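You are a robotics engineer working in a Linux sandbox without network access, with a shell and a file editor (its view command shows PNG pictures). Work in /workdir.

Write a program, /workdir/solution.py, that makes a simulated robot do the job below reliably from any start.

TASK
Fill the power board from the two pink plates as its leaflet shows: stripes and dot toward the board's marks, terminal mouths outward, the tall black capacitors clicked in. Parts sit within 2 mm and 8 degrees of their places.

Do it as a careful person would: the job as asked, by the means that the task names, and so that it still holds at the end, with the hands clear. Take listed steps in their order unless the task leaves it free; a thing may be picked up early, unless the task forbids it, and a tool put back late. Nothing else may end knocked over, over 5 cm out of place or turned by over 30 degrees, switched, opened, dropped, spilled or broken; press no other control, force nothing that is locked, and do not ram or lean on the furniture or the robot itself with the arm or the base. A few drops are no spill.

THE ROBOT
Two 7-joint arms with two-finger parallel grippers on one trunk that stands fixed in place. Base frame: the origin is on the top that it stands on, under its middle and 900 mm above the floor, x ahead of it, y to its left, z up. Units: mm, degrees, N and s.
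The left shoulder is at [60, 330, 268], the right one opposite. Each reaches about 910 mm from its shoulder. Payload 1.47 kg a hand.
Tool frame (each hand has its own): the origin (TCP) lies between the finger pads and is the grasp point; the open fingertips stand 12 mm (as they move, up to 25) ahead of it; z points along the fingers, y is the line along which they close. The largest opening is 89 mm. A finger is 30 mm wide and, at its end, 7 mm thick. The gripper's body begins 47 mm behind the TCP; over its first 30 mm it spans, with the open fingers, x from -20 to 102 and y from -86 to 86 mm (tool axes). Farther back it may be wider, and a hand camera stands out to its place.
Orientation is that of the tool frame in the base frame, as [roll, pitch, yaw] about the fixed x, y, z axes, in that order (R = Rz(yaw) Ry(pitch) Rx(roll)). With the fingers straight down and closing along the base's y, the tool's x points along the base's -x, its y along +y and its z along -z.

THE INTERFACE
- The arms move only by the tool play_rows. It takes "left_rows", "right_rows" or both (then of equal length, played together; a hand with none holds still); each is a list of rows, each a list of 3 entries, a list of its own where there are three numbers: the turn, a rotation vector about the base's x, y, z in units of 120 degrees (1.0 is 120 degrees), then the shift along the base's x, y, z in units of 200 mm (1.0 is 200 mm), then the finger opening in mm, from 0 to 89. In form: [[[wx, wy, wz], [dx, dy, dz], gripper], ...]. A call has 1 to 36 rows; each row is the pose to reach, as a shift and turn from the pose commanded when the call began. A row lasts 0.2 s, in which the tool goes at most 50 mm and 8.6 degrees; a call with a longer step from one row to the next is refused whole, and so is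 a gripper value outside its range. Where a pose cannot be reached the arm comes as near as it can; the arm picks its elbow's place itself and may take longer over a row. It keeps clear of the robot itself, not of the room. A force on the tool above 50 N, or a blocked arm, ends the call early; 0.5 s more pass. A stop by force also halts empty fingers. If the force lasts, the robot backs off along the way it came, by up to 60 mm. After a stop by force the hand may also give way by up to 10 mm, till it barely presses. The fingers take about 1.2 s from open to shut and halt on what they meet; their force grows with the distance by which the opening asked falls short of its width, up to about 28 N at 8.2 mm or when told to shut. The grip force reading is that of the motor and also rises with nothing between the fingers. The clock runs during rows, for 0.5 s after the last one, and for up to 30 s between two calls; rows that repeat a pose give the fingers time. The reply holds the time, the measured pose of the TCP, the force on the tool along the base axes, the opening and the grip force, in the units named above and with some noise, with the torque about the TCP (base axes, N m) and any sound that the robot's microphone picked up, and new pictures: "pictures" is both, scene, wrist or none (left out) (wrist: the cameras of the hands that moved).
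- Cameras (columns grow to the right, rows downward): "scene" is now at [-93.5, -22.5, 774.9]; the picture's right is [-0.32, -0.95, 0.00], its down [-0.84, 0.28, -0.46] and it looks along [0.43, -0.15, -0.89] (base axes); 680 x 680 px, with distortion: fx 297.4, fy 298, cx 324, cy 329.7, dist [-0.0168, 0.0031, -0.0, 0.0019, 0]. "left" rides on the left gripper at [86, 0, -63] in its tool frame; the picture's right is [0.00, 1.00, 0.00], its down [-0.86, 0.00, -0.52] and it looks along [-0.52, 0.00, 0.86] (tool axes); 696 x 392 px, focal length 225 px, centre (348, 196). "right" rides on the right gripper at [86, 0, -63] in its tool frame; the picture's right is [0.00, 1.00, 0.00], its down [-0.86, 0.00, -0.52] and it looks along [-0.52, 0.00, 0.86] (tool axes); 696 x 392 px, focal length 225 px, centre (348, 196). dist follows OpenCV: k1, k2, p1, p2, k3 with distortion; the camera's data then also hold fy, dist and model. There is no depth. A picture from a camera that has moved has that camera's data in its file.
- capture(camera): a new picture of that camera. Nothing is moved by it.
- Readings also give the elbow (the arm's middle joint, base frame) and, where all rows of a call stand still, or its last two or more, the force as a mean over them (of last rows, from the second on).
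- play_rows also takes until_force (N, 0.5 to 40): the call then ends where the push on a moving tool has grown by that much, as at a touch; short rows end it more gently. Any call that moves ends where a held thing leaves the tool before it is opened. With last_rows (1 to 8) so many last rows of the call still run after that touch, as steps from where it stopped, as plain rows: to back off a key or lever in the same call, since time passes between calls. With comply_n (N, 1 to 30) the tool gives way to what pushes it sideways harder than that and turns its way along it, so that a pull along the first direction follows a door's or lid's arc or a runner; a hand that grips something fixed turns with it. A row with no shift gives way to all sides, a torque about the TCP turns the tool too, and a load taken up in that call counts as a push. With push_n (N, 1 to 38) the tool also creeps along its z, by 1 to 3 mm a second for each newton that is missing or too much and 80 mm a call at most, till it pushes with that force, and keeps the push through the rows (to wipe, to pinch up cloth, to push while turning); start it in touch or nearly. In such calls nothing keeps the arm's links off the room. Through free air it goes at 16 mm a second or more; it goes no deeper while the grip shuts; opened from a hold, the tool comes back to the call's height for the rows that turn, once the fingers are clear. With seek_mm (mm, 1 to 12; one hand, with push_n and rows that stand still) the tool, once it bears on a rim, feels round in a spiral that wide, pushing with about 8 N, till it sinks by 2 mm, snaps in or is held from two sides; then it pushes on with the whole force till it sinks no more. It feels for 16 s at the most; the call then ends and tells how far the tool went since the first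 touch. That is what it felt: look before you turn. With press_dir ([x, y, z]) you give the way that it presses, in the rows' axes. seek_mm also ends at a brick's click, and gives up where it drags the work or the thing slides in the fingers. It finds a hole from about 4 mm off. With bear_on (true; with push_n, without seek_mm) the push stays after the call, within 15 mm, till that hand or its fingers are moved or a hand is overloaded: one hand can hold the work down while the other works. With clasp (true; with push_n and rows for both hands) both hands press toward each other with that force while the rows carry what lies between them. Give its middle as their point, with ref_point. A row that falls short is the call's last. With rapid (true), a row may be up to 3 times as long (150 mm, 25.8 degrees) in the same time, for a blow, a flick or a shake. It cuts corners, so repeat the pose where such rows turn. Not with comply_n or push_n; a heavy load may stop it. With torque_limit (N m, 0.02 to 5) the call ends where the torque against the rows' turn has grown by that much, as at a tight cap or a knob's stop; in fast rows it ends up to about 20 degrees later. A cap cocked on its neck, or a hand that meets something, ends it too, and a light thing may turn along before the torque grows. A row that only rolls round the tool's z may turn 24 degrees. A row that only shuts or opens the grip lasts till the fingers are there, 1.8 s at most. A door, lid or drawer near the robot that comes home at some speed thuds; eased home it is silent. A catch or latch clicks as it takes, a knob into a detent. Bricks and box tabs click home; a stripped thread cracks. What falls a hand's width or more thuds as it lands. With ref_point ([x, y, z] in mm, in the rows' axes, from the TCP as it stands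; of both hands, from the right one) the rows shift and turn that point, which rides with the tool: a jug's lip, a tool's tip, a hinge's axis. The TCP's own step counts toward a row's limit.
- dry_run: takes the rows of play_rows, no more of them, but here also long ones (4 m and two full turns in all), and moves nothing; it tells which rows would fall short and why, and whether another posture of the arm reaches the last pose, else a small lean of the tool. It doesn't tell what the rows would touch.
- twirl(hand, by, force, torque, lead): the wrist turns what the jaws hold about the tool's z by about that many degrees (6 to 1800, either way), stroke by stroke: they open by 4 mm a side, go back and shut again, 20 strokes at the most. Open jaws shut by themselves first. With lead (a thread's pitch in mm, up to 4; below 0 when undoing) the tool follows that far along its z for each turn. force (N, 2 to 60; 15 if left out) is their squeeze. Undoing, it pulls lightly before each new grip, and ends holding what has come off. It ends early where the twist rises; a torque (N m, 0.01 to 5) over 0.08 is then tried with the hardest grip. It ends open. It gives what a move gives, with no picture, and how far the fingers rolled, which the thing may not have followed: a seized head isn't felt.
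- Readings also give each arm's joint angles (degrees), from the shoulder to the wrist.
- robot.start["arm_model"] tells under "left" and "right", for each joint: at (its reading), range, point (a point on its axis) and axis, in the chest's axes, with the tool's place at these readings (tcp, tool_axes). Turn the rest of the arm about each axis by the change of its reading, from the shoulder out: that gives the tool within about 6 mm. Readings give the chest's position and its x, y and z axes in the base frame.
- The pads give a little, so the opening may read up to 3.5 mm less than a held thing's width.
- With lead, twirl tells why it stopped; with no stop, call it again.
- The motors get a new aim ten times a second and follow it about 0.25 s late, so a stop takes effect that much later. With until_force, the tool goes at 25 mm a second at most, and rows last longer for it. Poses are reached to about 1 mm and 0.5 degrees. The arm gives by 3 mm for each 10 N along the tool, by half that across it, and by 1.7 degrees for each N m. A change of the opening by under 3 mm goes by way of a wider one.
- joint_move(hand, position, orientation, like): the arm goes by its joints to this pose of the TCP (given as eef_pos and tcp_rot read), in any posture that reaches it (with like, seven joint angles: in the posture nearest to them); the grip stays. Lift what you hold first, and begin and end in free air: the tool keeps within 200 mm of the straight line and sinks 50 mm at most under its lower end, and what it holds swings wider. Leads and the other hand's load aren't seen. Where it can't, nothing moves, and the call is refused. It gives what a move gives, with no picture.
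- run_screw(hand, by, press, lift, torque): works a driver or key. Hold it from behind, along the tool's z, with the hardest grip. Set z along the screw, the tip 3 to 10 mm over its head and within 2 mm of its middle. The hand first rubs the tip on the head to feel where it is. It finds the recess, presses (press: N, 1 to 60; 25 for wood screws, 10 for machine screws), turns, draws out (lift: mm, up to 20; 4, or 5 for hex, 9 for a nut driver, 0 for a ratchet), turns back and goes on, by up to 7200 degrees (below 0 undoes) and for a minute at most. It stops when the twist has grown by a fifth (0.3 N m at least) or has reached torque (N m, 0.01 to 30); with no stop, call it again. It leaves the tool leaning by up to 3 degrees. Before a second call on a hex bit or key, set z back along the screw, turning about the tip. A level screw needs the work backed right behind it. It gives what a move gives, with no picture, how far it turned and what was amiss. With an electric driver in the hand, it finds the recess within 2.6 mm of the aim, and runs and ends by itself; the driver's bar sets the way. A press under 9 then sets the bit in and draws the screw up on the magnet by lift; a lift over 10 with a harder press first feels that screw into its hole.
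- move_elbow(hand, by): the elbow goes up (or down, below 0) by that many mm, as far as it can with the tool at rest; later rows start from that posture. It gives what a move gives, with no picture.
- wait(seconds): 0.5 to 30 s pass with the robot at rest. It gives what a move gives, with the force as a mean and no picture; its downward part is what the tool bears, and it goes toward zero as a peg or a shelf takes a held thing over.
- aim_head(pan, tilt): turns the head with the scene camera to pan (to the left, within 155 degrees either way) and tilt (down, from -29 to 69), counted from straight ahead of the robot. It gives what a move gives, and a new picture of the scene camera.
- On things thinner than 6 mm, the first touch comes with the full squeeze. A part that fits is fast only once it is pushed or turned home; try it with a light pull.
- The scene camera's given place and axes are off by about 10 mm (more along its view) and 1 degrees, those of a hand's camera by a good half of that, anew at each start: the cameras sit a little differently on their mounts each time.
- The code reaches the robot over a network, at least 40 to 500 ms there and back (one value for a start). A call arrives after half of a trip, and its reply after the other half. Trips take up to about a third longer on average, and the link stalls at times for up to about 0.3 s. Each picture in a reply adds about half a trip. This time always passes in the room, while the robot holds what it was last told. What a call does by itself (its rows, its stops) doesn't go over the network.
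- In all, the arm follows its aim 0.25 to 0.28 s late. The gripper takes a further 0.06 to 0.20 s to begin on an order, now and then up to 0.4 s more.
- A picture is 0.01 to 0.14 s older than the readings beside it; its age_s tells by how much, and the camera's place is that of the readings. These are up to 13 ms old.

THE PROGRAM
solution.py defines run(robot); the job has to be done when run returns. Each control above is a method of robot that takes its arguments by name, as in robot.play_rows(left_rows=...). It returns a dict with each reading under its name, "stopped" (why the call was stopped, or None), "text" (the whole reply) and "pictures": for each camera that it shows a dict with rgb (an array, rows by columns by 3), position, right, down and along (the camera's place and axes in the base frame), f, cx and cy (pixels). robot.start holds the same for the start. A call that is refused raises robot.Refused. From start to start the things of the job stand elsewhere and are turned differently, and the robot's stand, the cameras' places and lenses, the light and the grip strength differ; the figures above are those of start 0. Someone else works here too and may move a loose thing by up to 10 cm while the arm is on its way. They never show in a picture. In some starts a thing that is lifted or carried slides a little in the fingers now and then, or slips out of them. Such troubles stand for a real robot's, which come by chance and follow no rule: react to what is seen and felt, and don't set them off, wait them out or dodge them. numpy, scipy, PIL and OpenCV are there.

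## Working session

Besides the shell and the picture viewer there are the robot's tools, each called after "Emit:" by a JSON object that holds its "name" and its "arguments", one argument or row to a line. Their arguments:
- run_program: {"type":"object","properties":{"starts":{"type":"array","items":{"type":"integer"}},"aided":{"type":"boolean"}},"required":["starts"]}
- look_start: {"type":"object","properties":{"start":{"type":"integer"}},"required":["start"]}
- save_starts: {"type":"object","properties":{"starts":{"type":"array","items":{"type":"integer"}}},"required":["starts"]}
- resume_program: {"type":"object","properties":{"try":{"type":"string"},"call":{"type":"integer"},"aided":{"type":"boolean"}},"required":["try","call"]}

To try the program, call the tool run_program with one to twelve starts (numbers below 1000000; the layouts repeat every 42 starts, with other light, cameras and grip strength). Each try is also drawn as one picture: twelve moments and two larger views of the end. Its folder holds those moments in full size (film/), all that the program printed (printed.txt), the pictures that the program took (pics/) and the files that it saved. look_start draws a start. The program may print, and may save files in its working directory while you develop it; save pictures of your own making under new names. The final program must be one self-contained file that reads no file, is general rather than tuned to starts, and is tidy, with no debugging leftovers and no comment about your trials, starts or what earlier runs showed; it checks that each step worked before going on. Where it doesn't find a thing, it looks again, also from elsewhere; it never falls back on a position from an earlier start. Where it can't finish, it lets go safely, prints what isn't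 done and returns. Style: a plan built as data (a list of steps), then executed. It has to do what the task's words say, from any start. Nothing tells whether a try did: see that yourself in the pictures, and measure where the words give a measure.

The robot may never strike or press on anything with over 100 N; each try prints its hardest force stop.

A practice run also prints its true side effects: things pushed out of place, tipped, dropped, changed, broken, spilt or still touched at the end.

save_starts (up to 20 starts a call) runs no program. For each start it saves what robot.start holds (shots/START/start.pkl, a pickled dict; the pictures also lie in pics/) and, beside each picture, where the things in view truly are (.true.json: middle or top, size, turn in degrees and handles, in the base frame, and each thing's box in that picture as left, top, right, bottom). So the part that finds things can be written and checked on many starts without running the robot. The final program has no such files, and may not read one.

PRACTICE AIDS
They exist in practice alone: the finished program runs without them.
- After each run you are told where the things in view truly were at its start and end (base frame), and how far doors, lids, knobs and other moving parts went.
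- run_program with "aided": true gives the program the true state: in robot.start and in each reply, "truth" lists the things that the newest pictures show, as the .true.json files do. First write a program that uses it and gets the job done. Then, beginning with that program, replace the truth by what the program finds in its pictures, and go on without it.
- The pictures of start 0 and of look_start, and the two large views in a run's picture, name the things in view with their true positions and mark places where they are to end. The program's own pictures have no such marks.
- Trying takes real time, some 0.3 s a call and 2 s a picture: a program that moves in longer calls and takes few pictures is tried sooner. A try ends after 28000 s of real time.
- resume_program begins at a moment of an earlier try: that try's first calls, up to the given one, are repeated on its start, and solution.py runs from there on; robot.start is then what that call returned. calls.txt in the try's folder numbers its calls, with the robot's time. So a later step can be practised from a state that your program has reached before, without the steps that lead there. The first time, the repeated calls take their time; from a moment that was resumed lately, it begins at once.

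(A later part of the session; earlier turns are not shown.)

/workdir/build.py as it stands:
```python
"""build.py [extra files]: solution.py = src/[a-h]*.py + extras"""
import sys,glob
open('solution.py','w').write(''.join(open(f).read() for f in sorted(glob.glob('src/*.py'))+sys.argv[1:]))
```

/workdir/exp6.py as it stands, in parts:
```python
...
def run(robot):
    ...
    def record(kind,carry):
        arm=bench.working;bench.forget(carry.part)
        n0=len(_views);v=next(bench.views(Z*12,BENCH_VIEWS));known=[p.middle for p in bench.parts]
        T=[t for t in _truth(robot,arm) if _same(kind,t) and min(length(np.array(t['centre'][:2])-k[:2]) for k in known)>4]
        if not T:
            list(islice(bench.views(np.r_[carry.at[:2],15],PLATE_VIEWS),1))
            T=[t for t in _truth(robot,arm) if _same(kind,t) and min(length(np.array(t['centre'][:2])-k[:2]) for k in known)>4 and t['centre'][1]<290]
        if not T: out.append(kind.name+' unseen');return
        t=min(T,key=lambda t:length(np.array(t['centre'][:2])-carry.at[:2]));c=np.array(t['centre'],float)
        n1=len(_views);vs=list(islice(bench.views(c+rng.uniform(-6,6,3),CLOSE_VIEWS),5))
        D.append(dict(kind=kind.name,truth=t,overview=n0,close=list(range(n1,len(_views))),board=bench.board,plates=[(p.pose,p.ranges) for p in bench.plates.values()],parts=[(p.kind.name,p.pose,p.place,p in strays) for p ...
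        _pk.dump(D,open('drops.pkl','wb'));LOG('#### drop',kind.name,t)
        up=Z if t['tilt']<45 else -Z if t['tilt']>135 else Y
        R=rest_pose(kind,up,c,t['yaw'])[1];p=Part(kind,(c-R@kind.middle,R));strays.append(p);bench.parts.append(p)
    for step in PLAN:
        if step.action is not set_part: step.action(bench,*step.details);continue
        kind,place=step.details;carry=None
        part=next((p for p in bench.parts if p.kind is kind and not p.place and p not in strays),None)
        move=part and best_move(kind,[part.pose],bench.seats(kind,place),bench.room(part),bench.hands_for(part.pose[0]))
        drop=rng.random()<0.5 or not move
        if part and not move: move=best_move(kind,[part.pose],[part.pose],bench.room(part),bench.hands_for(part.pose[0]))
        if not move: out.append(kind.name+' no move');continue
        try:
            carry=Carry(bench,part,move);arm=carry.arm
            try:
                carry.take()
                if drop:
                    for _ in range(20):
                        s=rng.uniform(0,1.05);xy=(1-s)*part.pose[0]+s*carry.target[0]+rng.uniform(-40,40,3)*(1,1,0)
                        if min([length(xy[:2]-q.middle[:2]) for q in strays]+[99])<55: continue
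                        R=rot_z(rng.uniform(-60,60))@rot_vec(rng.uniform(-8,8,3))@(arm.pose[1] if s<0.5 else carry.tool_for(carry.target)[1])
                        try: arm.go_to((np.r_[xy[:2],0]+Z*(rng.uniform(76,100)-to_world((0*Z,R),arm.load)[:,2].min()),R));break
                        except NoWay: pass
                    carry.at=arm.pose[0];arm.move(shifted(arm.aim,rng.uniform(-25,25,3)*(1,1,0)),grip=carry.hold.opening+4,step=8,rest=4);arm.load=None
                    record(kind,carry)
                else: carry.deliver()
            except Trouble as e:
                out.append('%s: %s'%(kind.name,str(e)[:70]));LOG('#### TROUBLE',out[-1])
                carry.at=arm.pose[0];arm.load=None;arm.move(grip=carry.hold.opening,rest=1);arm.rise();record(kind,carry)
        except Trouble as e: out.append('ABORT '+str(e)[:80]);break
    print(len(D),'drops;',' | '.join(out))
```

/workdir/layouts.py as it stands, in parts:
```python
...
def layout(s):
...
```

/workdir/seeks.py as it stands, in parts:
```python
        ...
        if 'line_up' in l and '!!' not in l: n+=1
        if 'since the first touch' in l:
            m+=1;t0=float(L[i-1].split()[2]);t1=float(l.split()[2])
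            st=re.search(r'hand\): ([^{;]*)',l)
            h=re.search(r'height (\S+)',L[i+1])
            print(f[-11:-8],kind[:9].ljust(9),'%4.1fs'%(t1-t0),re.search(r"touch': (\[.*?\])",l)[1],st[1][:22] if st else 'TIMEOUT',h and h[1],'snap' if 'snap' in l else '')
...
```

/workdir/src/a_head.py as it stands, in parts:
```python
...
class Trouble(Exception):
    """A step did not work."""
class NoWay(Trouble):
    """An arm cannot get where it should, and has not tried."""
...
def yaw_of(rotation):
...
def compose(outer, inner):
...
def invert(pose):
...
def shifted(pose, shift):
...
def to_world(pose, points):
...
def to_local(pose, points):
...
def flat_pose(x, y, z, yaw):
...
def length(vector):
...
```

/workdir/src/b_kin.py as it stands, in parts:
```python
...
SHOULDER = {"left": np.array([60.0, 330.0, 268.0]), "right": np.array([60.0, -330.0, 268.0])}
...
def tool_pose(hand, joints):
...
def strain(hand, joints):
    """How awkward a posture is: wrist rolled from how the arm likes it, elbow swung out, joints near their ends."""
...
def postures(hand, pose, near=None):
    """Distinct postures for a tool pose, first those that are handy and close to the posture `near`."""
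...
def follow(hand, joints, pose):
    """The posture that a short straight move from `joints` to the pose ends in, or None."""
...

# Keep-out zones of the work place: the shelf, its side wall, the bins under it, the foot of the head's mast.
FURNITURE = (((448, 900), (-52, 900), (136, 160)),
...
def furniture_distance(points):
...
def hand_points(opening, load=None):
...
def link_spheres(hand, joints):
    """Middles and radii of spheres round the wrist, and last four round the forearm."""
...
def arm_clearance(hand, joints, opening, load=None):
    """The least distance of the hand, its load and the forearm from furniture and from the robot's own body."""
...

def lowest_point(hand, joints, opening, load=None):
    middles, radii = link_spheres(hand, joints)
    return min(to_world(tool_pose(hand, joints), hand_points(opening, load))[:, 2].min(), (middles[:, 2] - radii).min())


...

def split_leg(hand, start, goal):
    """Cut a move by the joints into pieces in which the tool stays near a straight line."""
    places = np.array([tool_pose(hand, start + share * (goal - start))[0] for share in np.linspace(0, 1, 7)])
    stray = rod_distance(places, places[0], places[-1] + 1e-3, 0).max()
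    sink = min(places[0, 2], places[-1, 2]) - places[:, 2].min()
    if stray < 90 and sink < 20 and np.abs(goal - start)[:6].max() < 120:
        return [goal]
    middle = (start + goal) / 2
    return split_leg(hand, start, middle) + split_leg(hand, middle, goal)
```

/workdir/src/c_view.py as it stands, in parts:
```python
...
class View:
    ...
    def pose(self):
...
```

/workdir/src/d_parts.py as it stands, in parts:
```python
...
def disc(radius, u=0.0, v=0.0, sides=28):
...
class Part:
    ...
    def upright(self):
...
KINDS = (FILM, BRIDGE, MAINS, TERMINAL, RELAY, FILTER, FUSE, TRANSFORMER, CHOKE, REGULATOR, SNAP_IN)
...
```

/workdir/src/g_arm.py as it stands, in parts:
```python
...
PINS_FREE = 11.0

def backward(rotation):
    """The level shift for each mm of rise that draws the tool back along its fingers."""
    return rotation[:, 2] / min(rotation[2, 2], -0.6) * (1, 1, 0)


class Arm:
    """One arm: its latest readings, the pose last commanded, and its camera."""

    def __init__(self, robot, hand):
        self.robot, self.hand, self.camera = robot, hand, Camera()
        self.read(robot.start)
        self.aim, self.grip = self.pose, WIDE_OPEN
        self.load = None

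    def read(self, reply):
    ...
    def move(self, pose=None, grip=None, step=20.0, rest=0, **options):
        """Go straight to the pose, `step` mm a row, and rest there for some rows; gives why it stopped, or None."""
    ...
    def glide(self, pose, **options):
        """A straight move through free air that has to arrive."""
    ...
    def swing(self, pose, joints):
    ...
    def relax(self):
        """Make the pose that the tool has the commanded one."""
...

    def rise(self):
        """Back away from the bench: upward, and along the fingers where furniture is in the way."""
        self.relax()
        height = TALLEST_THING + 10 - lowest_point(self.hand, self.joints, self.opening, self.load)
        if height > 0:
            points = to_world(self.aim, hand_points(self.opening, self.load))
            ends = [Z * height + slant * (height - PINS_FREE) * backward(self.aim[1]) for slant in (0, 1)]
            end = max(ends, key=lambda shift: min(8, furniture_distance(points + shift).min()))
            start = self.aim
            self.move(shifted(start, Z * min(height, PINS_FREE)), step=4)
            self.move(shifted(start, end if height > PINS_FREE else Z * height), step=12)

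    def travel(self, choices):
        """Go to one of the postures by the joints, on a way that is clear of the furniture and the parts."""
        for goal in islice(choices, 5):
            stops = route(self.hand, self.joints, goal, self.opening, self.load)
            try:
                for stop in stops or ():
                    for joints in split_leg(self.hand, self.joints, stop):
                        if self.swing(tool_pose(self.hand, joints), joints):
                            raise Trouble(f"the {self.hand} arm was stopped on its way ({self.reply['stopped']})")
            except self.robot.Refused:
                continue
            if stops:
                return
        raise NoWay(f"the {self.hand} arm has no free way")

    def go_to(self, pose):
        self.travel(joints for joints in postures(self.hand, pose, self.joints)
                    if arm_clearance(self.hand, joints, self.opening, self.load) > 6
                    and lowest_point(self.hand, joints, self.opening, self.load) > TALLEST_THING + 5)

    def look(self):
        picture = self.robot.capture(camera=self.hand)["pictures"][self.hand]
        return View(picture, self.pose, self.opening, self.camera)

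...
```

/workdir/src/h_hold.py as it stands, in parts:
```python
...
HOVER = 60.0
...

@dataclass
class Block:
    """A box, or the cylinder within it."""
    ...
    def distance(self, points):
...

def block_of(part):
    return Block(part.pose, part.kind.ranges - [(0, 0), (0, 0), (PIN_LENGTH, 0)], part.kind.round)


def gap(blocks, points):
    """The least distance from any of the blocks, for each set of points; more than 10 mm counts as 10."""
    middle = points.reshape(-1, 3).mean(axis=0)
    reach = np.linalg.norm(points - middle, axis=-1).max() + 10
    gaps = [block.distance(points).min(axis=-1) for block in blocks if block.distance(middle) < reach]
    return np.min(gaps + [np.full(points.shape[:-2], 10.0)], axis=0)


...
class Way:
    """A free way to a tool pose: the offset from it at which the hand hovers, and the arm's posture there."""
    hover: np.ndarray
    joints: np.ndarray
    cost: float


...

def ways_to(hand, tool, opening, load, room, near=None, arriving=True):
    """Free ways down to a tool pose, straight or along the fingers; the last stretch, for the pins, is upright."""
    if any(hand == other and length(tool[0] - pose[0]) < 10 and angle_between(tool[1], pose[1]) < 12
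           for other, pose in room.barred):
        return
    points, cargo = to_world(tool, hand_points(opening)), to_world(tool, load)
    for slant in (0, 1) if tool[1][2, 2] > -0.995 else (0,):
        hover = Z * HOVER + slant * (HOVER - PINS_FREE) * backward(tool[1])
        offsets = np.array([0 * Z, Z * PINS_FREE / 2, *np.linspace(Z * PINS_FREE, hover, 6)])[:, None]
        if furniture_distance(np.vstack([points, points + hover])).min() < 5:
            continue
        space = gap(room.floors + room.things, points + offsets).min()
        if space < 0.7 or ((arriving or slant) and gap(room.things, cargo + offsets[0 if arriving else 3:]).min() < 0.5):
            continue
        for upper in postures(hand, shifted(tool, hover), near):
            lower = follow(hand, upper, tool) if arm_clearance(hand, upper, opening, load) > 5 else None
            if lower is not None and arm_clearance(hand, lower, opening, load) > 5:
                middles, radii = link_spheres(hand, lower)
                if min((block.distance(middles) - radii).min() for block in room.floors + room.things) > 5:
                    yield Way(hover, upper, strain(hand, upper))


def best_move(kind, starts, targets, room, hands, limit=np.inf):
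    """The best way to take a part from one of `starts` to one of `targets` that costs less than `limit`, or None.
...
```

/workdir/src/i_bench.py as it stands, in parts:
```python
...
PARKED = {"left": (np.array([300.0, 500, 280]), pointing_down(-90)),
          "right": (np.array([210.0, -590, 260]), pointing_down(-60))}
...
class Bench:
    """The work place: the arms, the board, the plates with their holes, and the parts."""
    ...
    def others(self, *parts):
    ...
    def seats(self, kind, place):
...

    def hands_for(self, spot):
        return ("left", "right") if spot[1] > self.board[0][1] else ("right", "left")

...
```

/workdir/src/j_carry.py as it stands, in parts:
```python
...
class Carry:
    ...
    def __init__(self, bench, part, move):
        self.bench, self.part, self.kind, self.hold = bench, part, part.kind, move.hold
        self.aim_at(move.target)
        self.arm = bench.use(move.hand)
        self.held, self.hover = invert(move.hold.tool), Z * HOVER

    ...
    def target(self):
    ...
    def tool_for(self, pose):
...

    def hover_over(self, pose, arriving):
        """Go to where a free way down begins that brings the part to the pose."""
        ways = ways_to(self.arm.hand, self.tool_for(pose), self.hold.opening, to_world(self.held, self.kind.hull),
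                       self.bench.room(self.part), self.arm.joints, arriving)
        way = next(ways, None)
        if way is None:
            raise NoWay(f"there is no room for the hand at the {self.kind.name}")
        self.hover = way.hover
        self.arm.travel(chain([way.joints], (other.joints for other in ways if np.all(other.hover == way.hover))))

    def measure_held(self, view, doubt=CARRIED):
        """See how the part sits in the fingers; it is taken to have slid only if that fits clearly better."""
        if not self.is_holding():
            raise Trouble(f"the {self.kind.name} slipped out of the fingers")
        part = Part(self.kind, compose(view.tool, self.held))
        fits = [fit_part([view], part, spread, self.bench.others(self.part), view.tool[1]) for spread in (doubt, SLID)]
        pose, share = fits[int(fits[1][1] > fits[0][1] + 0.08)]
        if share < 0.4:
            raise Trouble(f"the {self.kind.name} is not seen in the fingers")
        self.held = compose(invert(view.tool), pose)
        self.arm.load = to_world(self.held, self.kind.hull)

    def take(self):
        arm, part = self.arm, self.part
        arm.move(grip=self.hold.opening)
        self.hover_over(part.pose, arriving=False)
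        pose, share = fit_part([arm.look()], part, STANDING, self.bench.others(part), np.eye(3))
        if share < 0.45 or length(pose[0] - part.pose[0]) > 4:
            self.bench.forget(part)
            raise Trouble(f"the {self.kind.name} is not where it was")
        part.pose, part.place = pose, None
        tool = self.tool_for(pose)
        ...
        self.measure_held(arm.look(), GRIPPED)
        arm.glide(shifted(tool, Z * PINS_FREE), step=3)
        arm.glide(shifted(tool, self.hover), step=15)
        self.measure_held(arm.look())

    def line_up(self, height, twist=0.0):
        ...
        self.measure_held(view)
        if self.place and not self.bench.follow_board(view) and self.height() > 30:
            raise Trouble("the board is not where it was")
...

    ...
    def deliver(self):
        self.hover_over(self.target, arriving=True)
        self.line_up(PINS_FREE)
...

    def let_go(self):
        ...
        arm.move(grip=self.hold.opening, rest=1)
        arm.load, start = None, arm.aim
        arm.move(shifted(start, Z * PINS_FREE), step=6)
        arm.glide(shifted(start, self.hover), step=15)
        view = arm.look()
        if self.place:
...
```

```bash
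cd /workdir && python ctx.py 015 140 'thud, thud' 9 0 0 | cut -c1-150 | head -4; python - <<'E'
def sub(f,a,b,n=1):
    s=open(f).read();assert a in s,(f,a);open(f,'w').write(s.replace(a,b) if n==0 else s.replace(a,b,n))
s=open('src/h_hold.py').read()
a=s.index('@dataclass\nclass Block');b=s.index('def block_of');c=s.index('def gap(');d=s.index('@dataclass\nclass Room')
block,gapf=s[a:b],s[c:d]
open('src/h_hold.py','w').write(s[:a]+s[b:c]+s[d:])
s=open('src/b_kin.py').read()
s=s.replace('# Keep-out zones of the work place',block+gapf+'# Keep-out zones of the work place')
a=s.index('def lowest_point');b=s.index('def split_leg')
s=s[:a]+'''def link_gap(hand, joints, blocks):
    middles, radii = link_spheres(hand, joints)
    return min((block.distance(middles) - radii).min() for block in blocks)


TALLEST_THING = 60.0
BENCH_TOP = [Block(flat_pose(0, 0, 0, 0), ((-300, 1000), (-1000, 1000), (-50, TALLEST_THING)))]
LEEWAY = 7.0


@dataclass
class Course:
    """An arm's moves by its joints, with the fingers' opening, the points of its load, and the blocks to pass over."""
    hand: str
    opening: float
    load: np.ndarray
    blocks: list

    def leeway(self, joints):
        points = to_world(tool_pose(self.hand, joints), hand_points(self.opening, self.load))
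        low = points[points[:, 2] < max(TALLEST_THING + 30, points[:, 2].min() + 1)]
        return min(gap(self.blocks, low), link_gap(self.hand, joints, self.blocks),
                   arm_clearance(self.hand, joints, self.opening, self.load) - 5)

    def is_free(self, start, goal):
        """Whether a direct move comes hardly nearer to anything than its ends are."""
        first, last = (self.leeway(joints) - 2.5 for joints in (start, goal))
        stretch = length(tool_pose(self.hand, goal)[0] - tool_pose(self.hand, start)[0])
        shares = np.linspace(0, 1, int(max(np.abs(goal - start).max() / 6, stretch / 14)) + 3)[1:-1]
        return all(self.leeway(start + share * (goal - start)) >= min(LEEWAY, first + 40 * share, last + 40 * (1 - share))
                   for share in sorted(shares, key=lambda share: abs(share - 0.5)))

    def by_ways(self, start, goal):
        """Postures near the direct way, higher or nearer to the bench's open middle, each with a cost."""
        heights = [tool_pose(self.hand, joints)[0][2] for joints in (start, goal)]
        for share in np.linspace(0, 1, 5):
            joints = start + share * (goal - start)
            place, rotation = tool_pose(self.hand, joints)
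            place[2] = np.interp(share, (0, 1), heights)
            outward = (place - SHOULDER[self.hand]) * (1, 1, 0)
            outward *= 300 / length(outward) - 1
            ahead = X * (290 - place[0])
            for shift, rise in product((0 * Z, ahead / 2, ahead, outward / 3, outward), (3, 15, 40, 100, 190)):
                via = follow(self.hand, joints, (place + shift + Z * rise, rotation))
                if via is not None and self.leeway(via) > LEEWAY:
                    yield via, 20 + (rise + length(shift) / 3) * (0.3 if self.load is None else 1)

    def route(self, start, goal):
        """Postures to pass on a short, low and free way from one posture to another, or None."""
        if self.is_free(start, goal):
            return [goal]
        nodes, tolls = zip((start, 0), (goal, 0), *self.by_ways(start, goal))
        queue, reached = [(0.0, 0.0, [0])], set()
        while queue and len(reached) < 40:
            _, cost, path = heappop(queue)
            last = path[-1]
            if last in reached or (last and not self.is_free(nodes[path[-2]], nodes[last])):
                continue
            if last == 1:
                return [nodes[index] for index in path[1:]]
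            reached.add(last)
            for index in set(range(len(nodes))) - reached if len(path) < 5 else ():
                more = cost + tolls[index] + length(nodes[index] - nodes[last]) / 2
                heappush(queue, (more + 0.6 * length(goal - nodes[index]), more, path + [index]))
        return None


'''+s[b:]
open('src/b_kin.py','w').write(s)
sub('src/h_hold.py','''            if lower is not None and arm_clearance(hand, lower, opening, load) > 5:
                middles, radii = link_spheres(hand, lower)
                if min((block.distance(middles) - radii).min() for block in room.floors + room.things) > 5:
                    yield Way(hover, upper, strain(hand, upper))
''','''            if (lower is not None and arm_clearance(hand, lower, opening, load) > 5
                    and link_gap(hand, lower, room.floors + room.things) > 5):
                yield Way(hover, upper, strain(hand, upper))
''')
sub('src/h_hold.py','''def ways_to(hand, tool, opening, load, room, near=None, arriving=True):
    """Free ways down to a tool pose, straight or along the fingers; the last stretch, for the pins, is upright."""''','''def lift_offset(rotation, height, slant):
    """Straight up till the pins are free, and from there on either so or back along the fingers."""
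    return Z * height + slant * max(0, height - PINS_FREE) * backward(rotation)


def carrying_height(points, blocks):
    """How far a hand's load has to rise to be free of the blocks round it, and no farther."""
    around = np.vstack([points + shift for shift in np.c_[disc(28, sides=8), np.zeros(8)]])
    return next((height for height in range(24, int(HOVER), 3) if gap(blocks, around + Z * height) > 9), HOVER)


def ways_to(hand, tool, opening, load, room, near=None, arriving=True, height=HOVER):
    """Free ways down to a tool pose from that height over it."""''')
sub('src/h_hold.py','''        hover = Z * HOVER + slant * (HOVER - PINS_FREE) * backward(tool[1])
''','''        hover = lift_offset(tool[1], height, slant)
''')
sub('src/h_hold.py','yield Way(hover, upper, strain(hand, upper))','yield Way(slant, upper, strain(hand, upper))')
sub('src/h_hold.py','''    """A free way to a tool pose: the offset from it at which the hand hovers, and the arm's posture there."""
    hover: np.ndarray
''','''    """A free way down to a tool pose, along the fingers or not, and the arm's posture where it begins."""
    slant: bool
''')
sub('src/h_hold.py','for slant in (0, 1) if tool[1][2, 2] > -0.995 else (0,):','for slant in (False, True) if tool[1][2, 2] > -0.995 else (False,):')
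# move lift_offset to the arm file
s=open('src/h_hold.py').read();a=s.index('def lift_offset');b=s.index('def carrying_height');open('src/h_hold.py','w').write(s[:a]+s[b:])
s=open('src/g_arm.py').read();a=s.index('def backward');b=s.index('class Arm')
s=s[:a]+'''def lift_offset(rotation, height, slant):
    """Straight up till the pins are free, and from there on either so or, with `slant`, back along the fingers."""
    return Z * height + slant * max(0, height - PINS_FREE) * rotation[:, 2] / min(rotation[2, 2], -0.6) * (1, 1, 0)


'''+s[b:]
a=s.index('    def rise(');b=s.index('    def look(self)')
s=s[:a]+'''    def rise(self):
        """Back away from the bench: upward, and along the fingers where furniture is in the way."""
        self.relax()
        start, points = self.aim, to_world(self.aim, hand_points(self.opening, self.load))
        height = TALLEST_THING + 10 - points[:, 2].min()
        if height > 0:
            ends = [lift_offset(start[1], height, slant) for slant in (False, True)]
            self.move(shifted(start, Z * min(height, PINS_FREE)), step=4)
            self.move(shifted(start, max(ends, key=lambda end: min(8, furniture_distance(points + end).min()))), step=12)

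    def travel(self, choices, blocks=BENCH_TOP):
        """Go to one of the postures by the joints, on a way that is clear of the furniture and the blocks."""
        for goal in islice(choices, 4):
            stops = Course(self.hand, self.opening, self.load, blocks).route(self.joints, goal)
            try:
                for stop in stops or ():
                    for joints in split_leg(self.hand, self.joints, stop):
                        if self.swing(tool_pose(self.hand, joints), joints):
                            raise Trouble(f"the {self.hand} arm was stopped on its way ({self.reply['stopped']})")
            except self.robot.Refused:
                continue
            if stops:
                return
        raise NoWay(f"the {self.hand} arm has no free way")

    def go_to(self, pose):
        course = Course(self.hand, self.opening, self.load, BENCH_TOP)
        self.travel(joints for joints in postures(self.hand, pose, self.joints) if course.leeway(joints) > 2)

'''+s[b:]
open('src/g_arm.py','w').write(s)
sub('src/i_bench.py','''    def hands_for(''','''    def skyline(self, *but):
        """What a carried part has to pass over; all of the board counts as high as the tallest thing on it."""
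        room = self.room(*but)
        tallest = max([6] + [part.kind.ranges[2, 1] for part in self.others(*but) if part.place])
        return room.floors + room.things + [Block(self.board, ((-110, 110), (-80, 80), (0, tallest)))]

    def hands_for(''')
s=open('src/j_carry.py').read();a=s.index('    def hover_over');b=s.index('    def measure_held')
s=s[:a]+'''    def low_height(self, pose):
        return carrying_height(to_world(pose, self.kind.hull), self.bench.skyline(self.part))

    def hover_over(self, pose):
        """Go to where a free way down begins that brings the hand to the part at that pose."""
        loaded = self.arm.load is not None
        ways = ways_to(self.arm.hand, self.tool_for(pose), self.hold.opening, to_world(self.held, self.kind.hull),
                       self.bench.room(self.part), self.arm.joints, loaded, self.low_height(pose) if loaded else HOVER)
        way = next(ways, None)
        if way is None:
            raise NoWay(f"there is no room for the hand at the {self.kind.name}")
        self.slant = way.slant
        self.arm.travel(chain([way.joints], (other.joints for other in ways if other.slant == way.slant)),
                        self.bench.skyline(self.part) if loaded else BENCH_TOP)

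    def lift(self, height):
        start = self.arm.aim
        self.arm.glide(shifted(start, Z * PINS_FREE), step=4)
        self.arm.glide(shifted(start, lift_offset(start[1], height, self.slant)), step=15)

'''+s[b:]
s=s.replace('self.held, self.hover = invert(move.hold.tool), Z * HOVER','self.held, self.slant = invert(move.hold.tool), False')
s=s.replace('self.hover_over(part.pose, arriving=False)','self.hover_over(part.pose)').replace('self.hover_over(self.target, arriving=True)','self.hover_over(self.target)')
s=s.replace('''        arm.glide(shifted(tool, Z * PINS_FREE), step=3)
        arm.glide(shifted(tool, self.hover), step=15)
''','''        self.lift(self.low_height(pose))
''')
s=s.replace('''        arm.load, start = None, arm.aim
        arm.move(shifted(start, Z * PINS_FREE), step=6)
        arm.glide(shifted(start, self.hover), step=15)
''','''        arm.load = None
        self.lift(HOVER)
''')
s=s.replace('and self.height() > 30:','and self.height() > 20:')
open('src/j_carry.py','w').write(s)
E
pkill -f t_plan.py; grep -c NONE /tmp/plan_all.txt; grep -c rNone /tmp/plan_all.txt; wc -l /tmp/plan_all.txt
cat > t_plan.py <<'E'
from layouts import *
import sys
def fake(s):
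    board,parts,plates=layout(s);b=Bench.__new__(Bench);b.board,b.parts,b.plates,b.barred=board,parts,dict(zip(PARKED,plates)),[]
    b.holes={'left':[Part(p.kind,p.pose) for p in parts[:7]],'right':[Part(p.kind,p.pose) for p in parts[7:]]};return b
def desc(m):
    if m is None: return 'NONE'
    R=m.hold.tool[1]
    return '%s %d/%d c%.1f'%(m.hand[0],round(yaw_of(R@np.diag([-1,1,-1]))),round(np.degrees(np.arcsin(-R[2,0]))),m.cost)
def trace(hand,q,r,load):
    P=[]
    for g in r:
        P+=[to_world(tool_pose(hand,q+s*(g-q)),load) for s in np.linspace(0,1,9)];q=g
    return max(p[:,2].min() for p in P),min(p[:,1].min() for p in P)
if __name__=='__main__':
  for s in map(int,sys.argv[1:]):
    b=fake(s);out=[];at={h:postures(h,PARKED[h])[0] for h in PARKED};last=None
    for kind in KINDS:
        for place in kind.places:
            part=next(p for p in b.parts if p.kind is kind and not p.place);room=b.room(part);t=time.time()
            m=best_move(kind,[part.pose],b.seats(kind,place),room,b.hands_for(part.pose[0]))
            d=desc(m)
            if m:
                h=m.hand;load=to_local(m.hold.tool,kind.hull);sky=b.skyline(part);t1=time.time()
                if last!=h: at[h]=postures(h,PARKED[h])[0]
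                t0=compose(m.start,m.hold.tool);tt=compose(m.target,m.hold.tool)
                a=next(ways_to(h,t0,m.hold.opening,load,room,at[h],False));r0=Course(h,m.hold.opening,None,BENCH_TOP).route(at[h],a.joints)
                q=follow(h,a.joints,shifted(t0,lift_offset(t0[1],carrying_height(to_world(m.start,kind.hull),sky),a.slant)))
                w=next(ways_to(h,tt,m.hold.opening,load,room,q,True,carrying_height(to_world(m.target,kind.hull),sky)))
                r=Course(h,m.hold.width,load,sky).route(q,w.joints)
                d+=' r%s,%s'%(r0 and len(r0),r and len(r))
                if r: d+=' h%.0f'%trace(h,q,r,load)[0]+(' y%.0f'%(trace(h,q,r,load)[1]-m.start[0][1]) if h=='right' else '')
                at[h]=follow(h,w.joints,shifted(tt,lift_offset(tt[1],HOVER,w.slant)));last=h
                d+=' %.0f+%.0fs'%(t1-t,time.time()-t1)
            out.append('%s %s'%(kind.name[:4],d))
            part.pose=b.seats(kind,place)[0];part.place=place
    print(s,' | '.join(out),flush=True)
E
export OMP_NUM_THREADS=1 OPENBLAS_NUM_THREADS=1;(timeout 500 python t_plan.py 0 14 > /tmp/p1.txt 2>&1 &) ; timeout 500 python t_plan.py 3 12; sleep 15; cat /tmp/p1.txt
```

```text
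 fit_part filter capacitor share 0.92 moved [0.2 0.35 -0.71 -0.29 1.82 -0.41] 
 measure_held [-0.3 0.14 -0.47 0.01 -0.06 2.96] 
 . r 471.7 [305.7 -425.4 53.1] F [-0.7 0.1 -0.5] g 16.1 27.6 
 . r 473.1 [305.4 -425.7 102. ] F [0.4 0. -0.4] g 16.1 27.8 
0
0
42 /tmp/plan_all.txt
3 film l 180/0 c0.5 r1,1 h50 0+0s | film l 180/0 c0.9 r1,1 h49 0+0s | brid l 0/0 c3.0 r1,1 h54 3+0s | main l 180/0 c0.6 r1,1 h49 0+0s | outp r 180/0 c1.4 r1,1 h49 y-11 0+0s | outp r -90/0 c3.8 r2,2 h49 y-11 6+1s | outp r 0/0 c2.0 r1,2 h59 y-15 1+1s | outp r 180/0 c1.5 r1,2 h52 y-15 0+1s | filt r 180/0 c2.3 r1,2 h65 y-8 0+1s | filt r 180/0 c2.4 r1,2 h57 y-8 1+1s | filt r 180/0 c1.7 r1,1 h57 y-8 0+0s | fuse r -30/0 c3.1 r1,2 h63 y-7 4+2s | tran l 0/0 c2.7 r2,2 h63 2+2s | ring l 180/0 c0.8 r2,1 h61 0+1s | regu l 90/0 c1.7 r1,2 h69 0+1s | snap r 0/0 c2.5 r1,2 h67 y-12 2+1s | snap r 180/0 c3.1 r1,2 h100 y-12 6+3s
12 film l 180/0 c0.6 r1,1 h57 0+0s | film l 180/0 c0.8 r1,1 h54 0+0s | brid l 180/0 c1.6 r1,1 h59 0+0s | main l 180/0 c0.6 r1,1 h53 0+0s | outp r 0/0 c1.9 r1,2 h52 y-10 1+1s | outp r 180/5 c4.9 r2,1 h49 y-10 11+1s | outp r 0/0 c1.9 r1,2 h84 y-14 1+2s | outp r 180/0 c2.0 r1,2 h61 y-15 0+1s | filt r 0/0 c2.5 r1,2 h54 y-10 2+2s | filt r 180/0 c2.6 r1,2 h63 y-8 2+1s | filt r 180/0 c2.0 r1,1 h55 y-8 0+0s | fuse r -30/0 c3.3 r1,3 h61 y-7 4+2s | tran l 0/0 c2.7 r2,3 h63 2+2s | ring l 180/0 c0.9 r2,2 h64 1+2s | regu l 90/0 c1.6 r1,2 h74 0+1s | snap r 0/0 c2.5 r1,1 h67 y-12 2+0s | snap r 180/5 c2.7 r1,2 h85 y-12 2+1s
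0 film l 180/0 c0.9 r1,1 h61 0+0s | film l 180/0 c1.2 r1,1 h53 0+0s | brid l 180/0 c1.9 r1,1 h62 0+0s | main l -90/0 c1.5 r1,1 h49 3+0s | outp r 180/0 c1.7 r1,1 h49 y-10 0+0s | outp r 180/0 c1.3 r1,1 h49 y-10 0+0s | outp r 0/0 c2.5 r2,2 h52 y-15 3+2s | outp r 180/0 c2.0 r1,2 h69 y-15 0+1s | filt r 180/0 c2.0 r1,2 h56 y-8 0+1s | filt r 180/0 c2.6 r1,2 h55 y-8 2+1s | filt r 180/0 c2.6 r1,1 h57 y-8 2+0s | fuse r -30/0 c3.3 r1,1 h55 y-7 4+0s | tran l 180/0 c1.4 r1,1 h75 0+0s | ring l 180/0 c1.1 r1,1 h64 0+0s | regu l 90/0 c1.1 r1,1 h70 0+0s | snap r 0/0 c2.3 r1,2 h78 y-12 1+1s | snap r 180/0 c2.5 r1,3 h73 y-12 0+1s
14 film l 180/0 c0.7 r1,1 h50 0+0s | film l 180/0 c0.6 r1,1 h50 0+0s | brid l 0/0 c3.9 r1,2 h73 5+1s | main l 180/0 c0.7 r2,1 h52 0+1s | outp r 180/0 c1.8 r1,1 h49 y-10 0+0s | outp r 180/0 c2.2 r1,1 h49 y-10 1+0s | outp r 180/0 c2.1 r1,2 h49 y-14 1+1s | outp r 180/0 c2.4 r1,1 h49 y-14 1+0s | filt r 180/0 c1.8 r1,2 h57 y-8 0+1s | filt r 180/-5 c3.0 r1,2 h66 y-8 6+2s | filt r 0/0 c2.2 r1,1 h56 y-8 1+0s | fuse r -30/0 c3.3 r1,1 h55 y-7 4+0s | tran l 0/30 c9.2 r2,3 h72 29+3s | ring l 180/0 c1.0 r2,2 h61 0+2s | regu l 90/10 c3.7 r1,2 h64 6+1s | snap r 0/0 c2.1 r1,2 h82 y-12 1+1s | snap r 180/0 c2.5 r1,2 h70 y-12 1+1s
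```

```bash
cd /workdir && cat > summ.py <<'E'
"""summ.py RUN: per start, one line per carry"""
import sys,re,glob
for f in sorted(glob.glob(f'runs/{sys.argv[1]}_start{sys.argv[2] if len(sys.argv)>2 else "*"}/log.txt')):
    out=[]
    for l in open(f):
        l=re.sub(r'\s+',' ',l).replace('[ ','[').strip()
        if l.startswith('=='): out.append('\n'+l[3:8].strip()+' '+re.search('(left|right) from',l).group(1)[0])
        elif not out: continue
        elif l.startswith('push_in'): out.append('in' if 'True' in l else 'OUT');out[-1]+=re.search(r'height (\S+)',l).group(1)[:-1]
        elif 'first touch' in l: out.append('seek')
        elif l.startswith('is_fast'): out.append(l[:13])
        elif l.startswith('follow_board False'): out.append('noboard')
        elif l.startswith('let_go'):
            v=[float(x) for x in re.search(r'off \[(.*?)\]',l).group(1).split()];out.append(('SET' if 'None' not in l else 'put')+'(%.1f %.1f %.0f)'%(v[0],v[1],v[5]))
        elif l.startswith('!!') and 'no free way' not in l: out.append('!'+l.split(' ',3)[3][:70])
        elif l.startswith('####'): out.append(l[3:16])
    print(f.split('/')[1],' '.join(out).replace(' \n',' | ').replace('\n',''))
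E
python summ.py 015; python ctx.py 015 140 '== snap' 0 45 1 | cut -c1-170 | grep -v '^ \. r'
python - <<'E'
s=open('/workdir/exp6.py').read()
s=s.replace('''                        try: arm.go_to((np.r_[xy[:2],0]+Z*(rng.uniform(76,100)-to_world((0*Z,R),arm.load)[:,2].min()),R));break
''','''                        P=(np.r_[xy[:2],0]+Z*(rng.uniform(50,78)-to_world((0*Z,R),arm.load)[:,2].min()),R);C=Course(arm.hand,arm.opening,arm.load,bench.skyline(part))
                        try: arm.travel((q for q in postures(arm.hand,P,arm.joints) if C.leeway(q)>7),C.blocks);break
''')
s=s.replace('s=rng.uniform(0,1.05);xy=(1-s)*part.pose[0]+s*carry.target[0]+rng.uniform(-40,40,3)*(1,1,0)','s=rng.uniform(0.05,1.05);xy=(1-s)*part.pose[0]+s*carry.target[0]+rng.uniform(-25,25,3)*(1,1,0)')
s=s.replace("arm.move(shifted(arm.aim,rng.uniform(-25,25,3)*(1,1,0)),grip=carry.hold.opening+4,step=8,rest=4);arm.load=None","d=(carry.target[0]-part.pose[0])*(1,1,0);arm.move(shifted(arm.aim,d/max(1,length(d))*rng.uniform(0,12)+Z*4),grip=carry.hold.opening+4,step=6,rest=4);arm.load=None;arm.rise()")
s=s.replace("if not T: out.append(kind.name+' unseen');return","if not T: out.append(kind.name+' unseen');T=[dict(centre=np.r_[carry.at[:2],30].tolist(),tilt=90,yaw=0,guess=True)]")
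s=s.replace("drop=rng.random()<0.5 or not move","drop=rng.random()<(0.4 if len(kind.places)>1 else 0.65) or not move")
open('/workdir/exp6.py','w').write(s)
E
python build.py dbg.py exp6.py
```

```text
015_start138 film l seek in1.8 SET(-0.6 0.1 0) | film l # drop film c | bridg l # drop bridge | mains l in0.2 SET(0.4 -0.1 -1) | outpu r in0.4 SET(0.2 0.3 -1) | outpu r in0.5 SET(0.3 -0.5 0) | outpu r in0.2 SET(0.2 -0.5 -1) | outpu r # drop output | filte r seek in0.3 SET(-0.2 -0.2 -2) | filte r in-0.2 SET(-0.6 0.4 -0) | filte r in0.4 SET(-0.0 0.3 0) | fuse r seek in-0.0 SET(0.1 -0.3 1) | trans l seek in2.2 SET(-1.2 0.4 -0) | ring l # drop ring c | regul l # drop regula | snap- r | snap- r
015_start140 film l # drop film c | film l # drop film c | bridg l in0.5 SET(-0.1 0.5 0) | mains l # drop mains  | outpu r # drop output | outpu r # drop output | outpu r # drop output | outpu r # drop output | filte r # drop filter | filte r # drop filter | filte r in0.6 SET(-0.5 0.2 -0) | fuse r in-3.5 SET(0.3 0.2 2) | trans l # TROUBLE tra # drop transf | ring l # drop ring c | regul l seek in-0.0 SET(-0.4 0.1 0) | snap- r in0.5 SET(-0.1 0.1 1) | snap- r seek in1.3 SET(-0.5 0.1 -1)
== snap-in capacitor right from [356.89 -386.54 12. -0.03 -0. 89.46] to [381.11 -215.64 18.56 0. 0. -87.52] tool [357. -399. 51. 180. -0. 89.] -> [180. 0. -88.] cost 4.0
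 VIEW 119 
 fit_part snap-in capacitor share 0.93 moved [-0.34 0.23 0. 0. 0. -0.14] 
 VIEW 120 
 fit_part snap-in capacitor share 0.86 moved [-0.39 0.06 0. 0.02 -0.01 0.36] 
 fit_part snap-in capacitor share 0.87 moved [0.76 0.23 0.07 0.37 -2.32 0.35] 
 measure_held [-1.07 0.24 0.26 0.09 0.01 -0.48] 
 VIEW 121 
 fit_part snap-in capacitor share 0.91 moved [-0.06 0.07 -0.02 0.22 -0.67 0.41] 
 fit_part snap-in capacitor share 0.94 moved [-0.36 0.1 -0.53 0.31 -1.15 0.41] 
 measure_held [-1.58 0.41 0.42 0.31 0.68 -0.9 ] 
 VIEW 122 
 fit_part snap-in capacitor share 0.89 moved [-0.13 0.03 0. 0.06 0.34 -0.03] 
 fit_part snap-in capacitor share 0.86 moved [-0.15 0.04 0.06 0.1 0.57 -0.03] 
 measure_held [-1.48 0.42 0.35 0.38 0.34 -0.87] 
 follow_board True [328.68 -188.53 18.45 -87.51] 
 VIEW 123 
 fit_part snap-in capacitor share 0.88 moved [0.16 -0.02 -0. -0.03 -0.22 0.05] 
 fit_part snap-in capacitor share 0.89 moved [0.2 -0.02 0.01 -0.04 -0.25 0.04] 
 measure_held [-1.46 0.43 0.4 0.35 0.55 -0.92] 
 follow_board True [328.43 -187.9 18.36 -87.54] 
 push_in True height 1.33 
 VIEW 124 
 follow_board True [328.78 -188.75 18.73 -87.63] 
 fit_part snap-in capacitor share 0.93 moved [-0.53 0.09 0. 0. -0.01 -0.51] 

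--
```

```bash
cd /workdir && python ctx.py 015 138 'height 2.2' 24 8 0 | cut -c1-170 ; python ctx.py 015 140 'height -3.5' 22 0 0 | cut -c1-170; python ctx.py 015 140 'height 1.33' 5 0 0 | cut -c1-220
```

```text
 measure_held [0.31 0.22 -0.34 0.08 -0.01 -0.54] 
 . l 574.9 [349.4 100.1 53.8] F [0.5 0.1 -1.4] g 36.8 28.1 
 . l 576.4 [349.1 100.3 103.3] F [-0.3 -0.2 -1.6] g 36.8 27.8 
 VIEW 100 
 fit_part transformer share 0.68 moved [0.23 0.04 0.02 0.25 -0.58 -0.34] 
 fit_part transformer share 0.70 moved [-0.14 0.15 0.61 0.33 -1.01 -0.1 ] 
 measure_held [0.4 0.15 -0.32 -0.18 -0.59 -0.21] 
 . l 583.0 [290.5 -65.7 122.7] F [0.9 -1.4 -1.2] g 36.8 27.8 
 . l 585.1 [365.4 -120. 110.1] F [0. 0. -2.1] g 36.8 28.0 
 VIEW 101 
 fit_part transformer share 0.71 moved [-0.82 0.12 0.03 0.07 1.76 -0.82] 
 fit_part transformer share 0.73 moved [-1.8 0.09 1.38 -0.39 0.95 -0.7 ] 
 measure_held [0.25 0.26 -0.44 -0.25 1.18 0.61] 
 follow_board True [324.13 -204.77 19.6 -82.35] 
 . l 588.0 [365. -120.1 62.9] F [-0.1 0.5 -1.3] g 36.8 28.1 
 VIEW 102 
 fit_part transformer share 0.67 moved [-0.31 -0.1 0.02 -0.06 0.64 -0.14] 
 fit_part transformer share 0.76 moved [-2.18 -0.03 1.99 -0.64 0.93 0.37] 
 measure_held [1.88 0.57 -2.51 0.38 2.1 0.24] 
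 follow_board True [324.02 -203.71 20.24 -82.34] 
 . l 589.2 [364.8 -121. 58.9] F [0.3 0.5 -2.1] g 36.8 27.4 
 . l 590.8 [365.2 -122. 56.8] F [-0.6 0.8 0.3] g 36.8 28.6 S:force 
 . l 598.5 [365. -118.5 51.3] F [-0.2 0. 6.2] g 36.8 28.1 S:it sank and bears again, or is held from two sides {'the left tool went since the first touch': [-0.5, 3.3, -5
 . l 599.3 [365. -118.5 51.4] F [0. -0.9 -1.3] g 36.8 28.1 
 push_in True height 2.21 
 . l 600.6 [365. -118.5 51.5] F [-0.1 -0.2 -0.1] g 45.2 0.1 
 . l 601.6 [365.3 -118.3 62.6] F [-0.4 0.2 0. ] g 45.2 0.0 
 . l 603.0 [365.8 -118.4 110.8] F [0.3 -0.3 -0.2] g 45.2 0.1 
 VIEW 103 
 follow_board True [324.21 -204.38 19.95 -82.45] 
 fit_part transformer share 0.71 moved [-1.16 0.44 0. 0. -0.01 -0. ] 
== ring choke left from [297.36 104.29 12. -0. 0. -94.11] to [297.36 104.29 12. -0. 0. -94.11] tool [297. 104. 44. 180. 0. -94.] -> [180. 0. -94.] cost 0.4
--
 fit_part fuse holder share 0.87 moved [0.93 -0.46 -2.03 -0.4 0.91 -0.69] 
 measure_held [0.31 -0.29 0.45 -0.15 0.1 3.19] 
 . r 600.2 [202.3 -465.3 61.3] F [0.1 -0.6 -0.2] g 13.9 28.0 
 . r 601.6 [202.6 -465.5 110.3] F [0.5 0.6 0.2] g 13.9 27.7 
 VIEW 93 
 fit_part fuse holder share 0.91 moved [0.09 0.25 0.01 0.4 -0.23 0.96] 
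 fit_part fuse holder share 0.90 moved [0.69 0.13 -2.14 1.17 0.51 0.78] 
 measure_held [0.35 -0.16 0.45 -0.26 0.1 2.13] 
 . r 604.4 [337.8 -292.7 116.7] F [-0.9 0.2 0.6] g 13.9 28.0 
 VIEW 94 
 fit_part fuse holder share 0.74 moved [0.04 0.24 0.03 0.63 1.18 0. ] 
 fit_part fuse holder share 0.88 moved [1.23 -0.36 -4.8 1.86 2.75 0.34] 
 measure_held [-4.7 -0.11 4.39 -0.38 3.41 1.75] 
 follow_board True [329.49 -189. 19.35 -87.1 ] 
 . r 606.9 [339. -288.4 73.3] F [0.4 -0.6 -0.5] g 13.9 27.7 
 VIEW 95 
 fit_part fuse holder share 0.92 moved [0.01 -0.05 -0.01 -0.02 0.1 -0.12] 
 fit_part fuse holder share 0.93 moved [0.08 -0.11 -0.27 -0.05 0.27 0. ] 
 measure_held [-4.78 -0.13 4.39 -0.35 3.48 1.89] 
 follow_board True [329.63 -189.26 19.17 -87.19] 
 . r 607.9 [339.4 -288.8 70.7] F [-0.1 0.1 0. ] g 13.9 27.2 
 . r 610.3 [339. -289.1 58.9] F [-0.8 -2.6 0.3] g 13.9 27.9 
 push_in True height -3.50 
--
 follow_board True [328.43 -187.9 18.36 -87.54] 
 . r 805.9 [381.7 -204.8 66.8] F [-0.2 -0.9 0.1] g 24.5 27.8 
 . r 807.3 [381.6 -204.5 64.5] F [-0.3 -0.4 0.5] g 24.5 27.9 S:force 
 . r 811.7 [381.2 -205.7 59.1] F [-1. 0.3 8.6] g 24.5 28.4 S:it sank and bears again, or is held from two sides {'the right tool went since the first touch': [-0.3, -1.2, -5.5], 'heard': 'snap'}
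 . r 812.5 [381.2 -205.7 59.1] F [-0.1 -1. 0.5] g 24.5 28.0 
 push_in True height 1.33 
--
```

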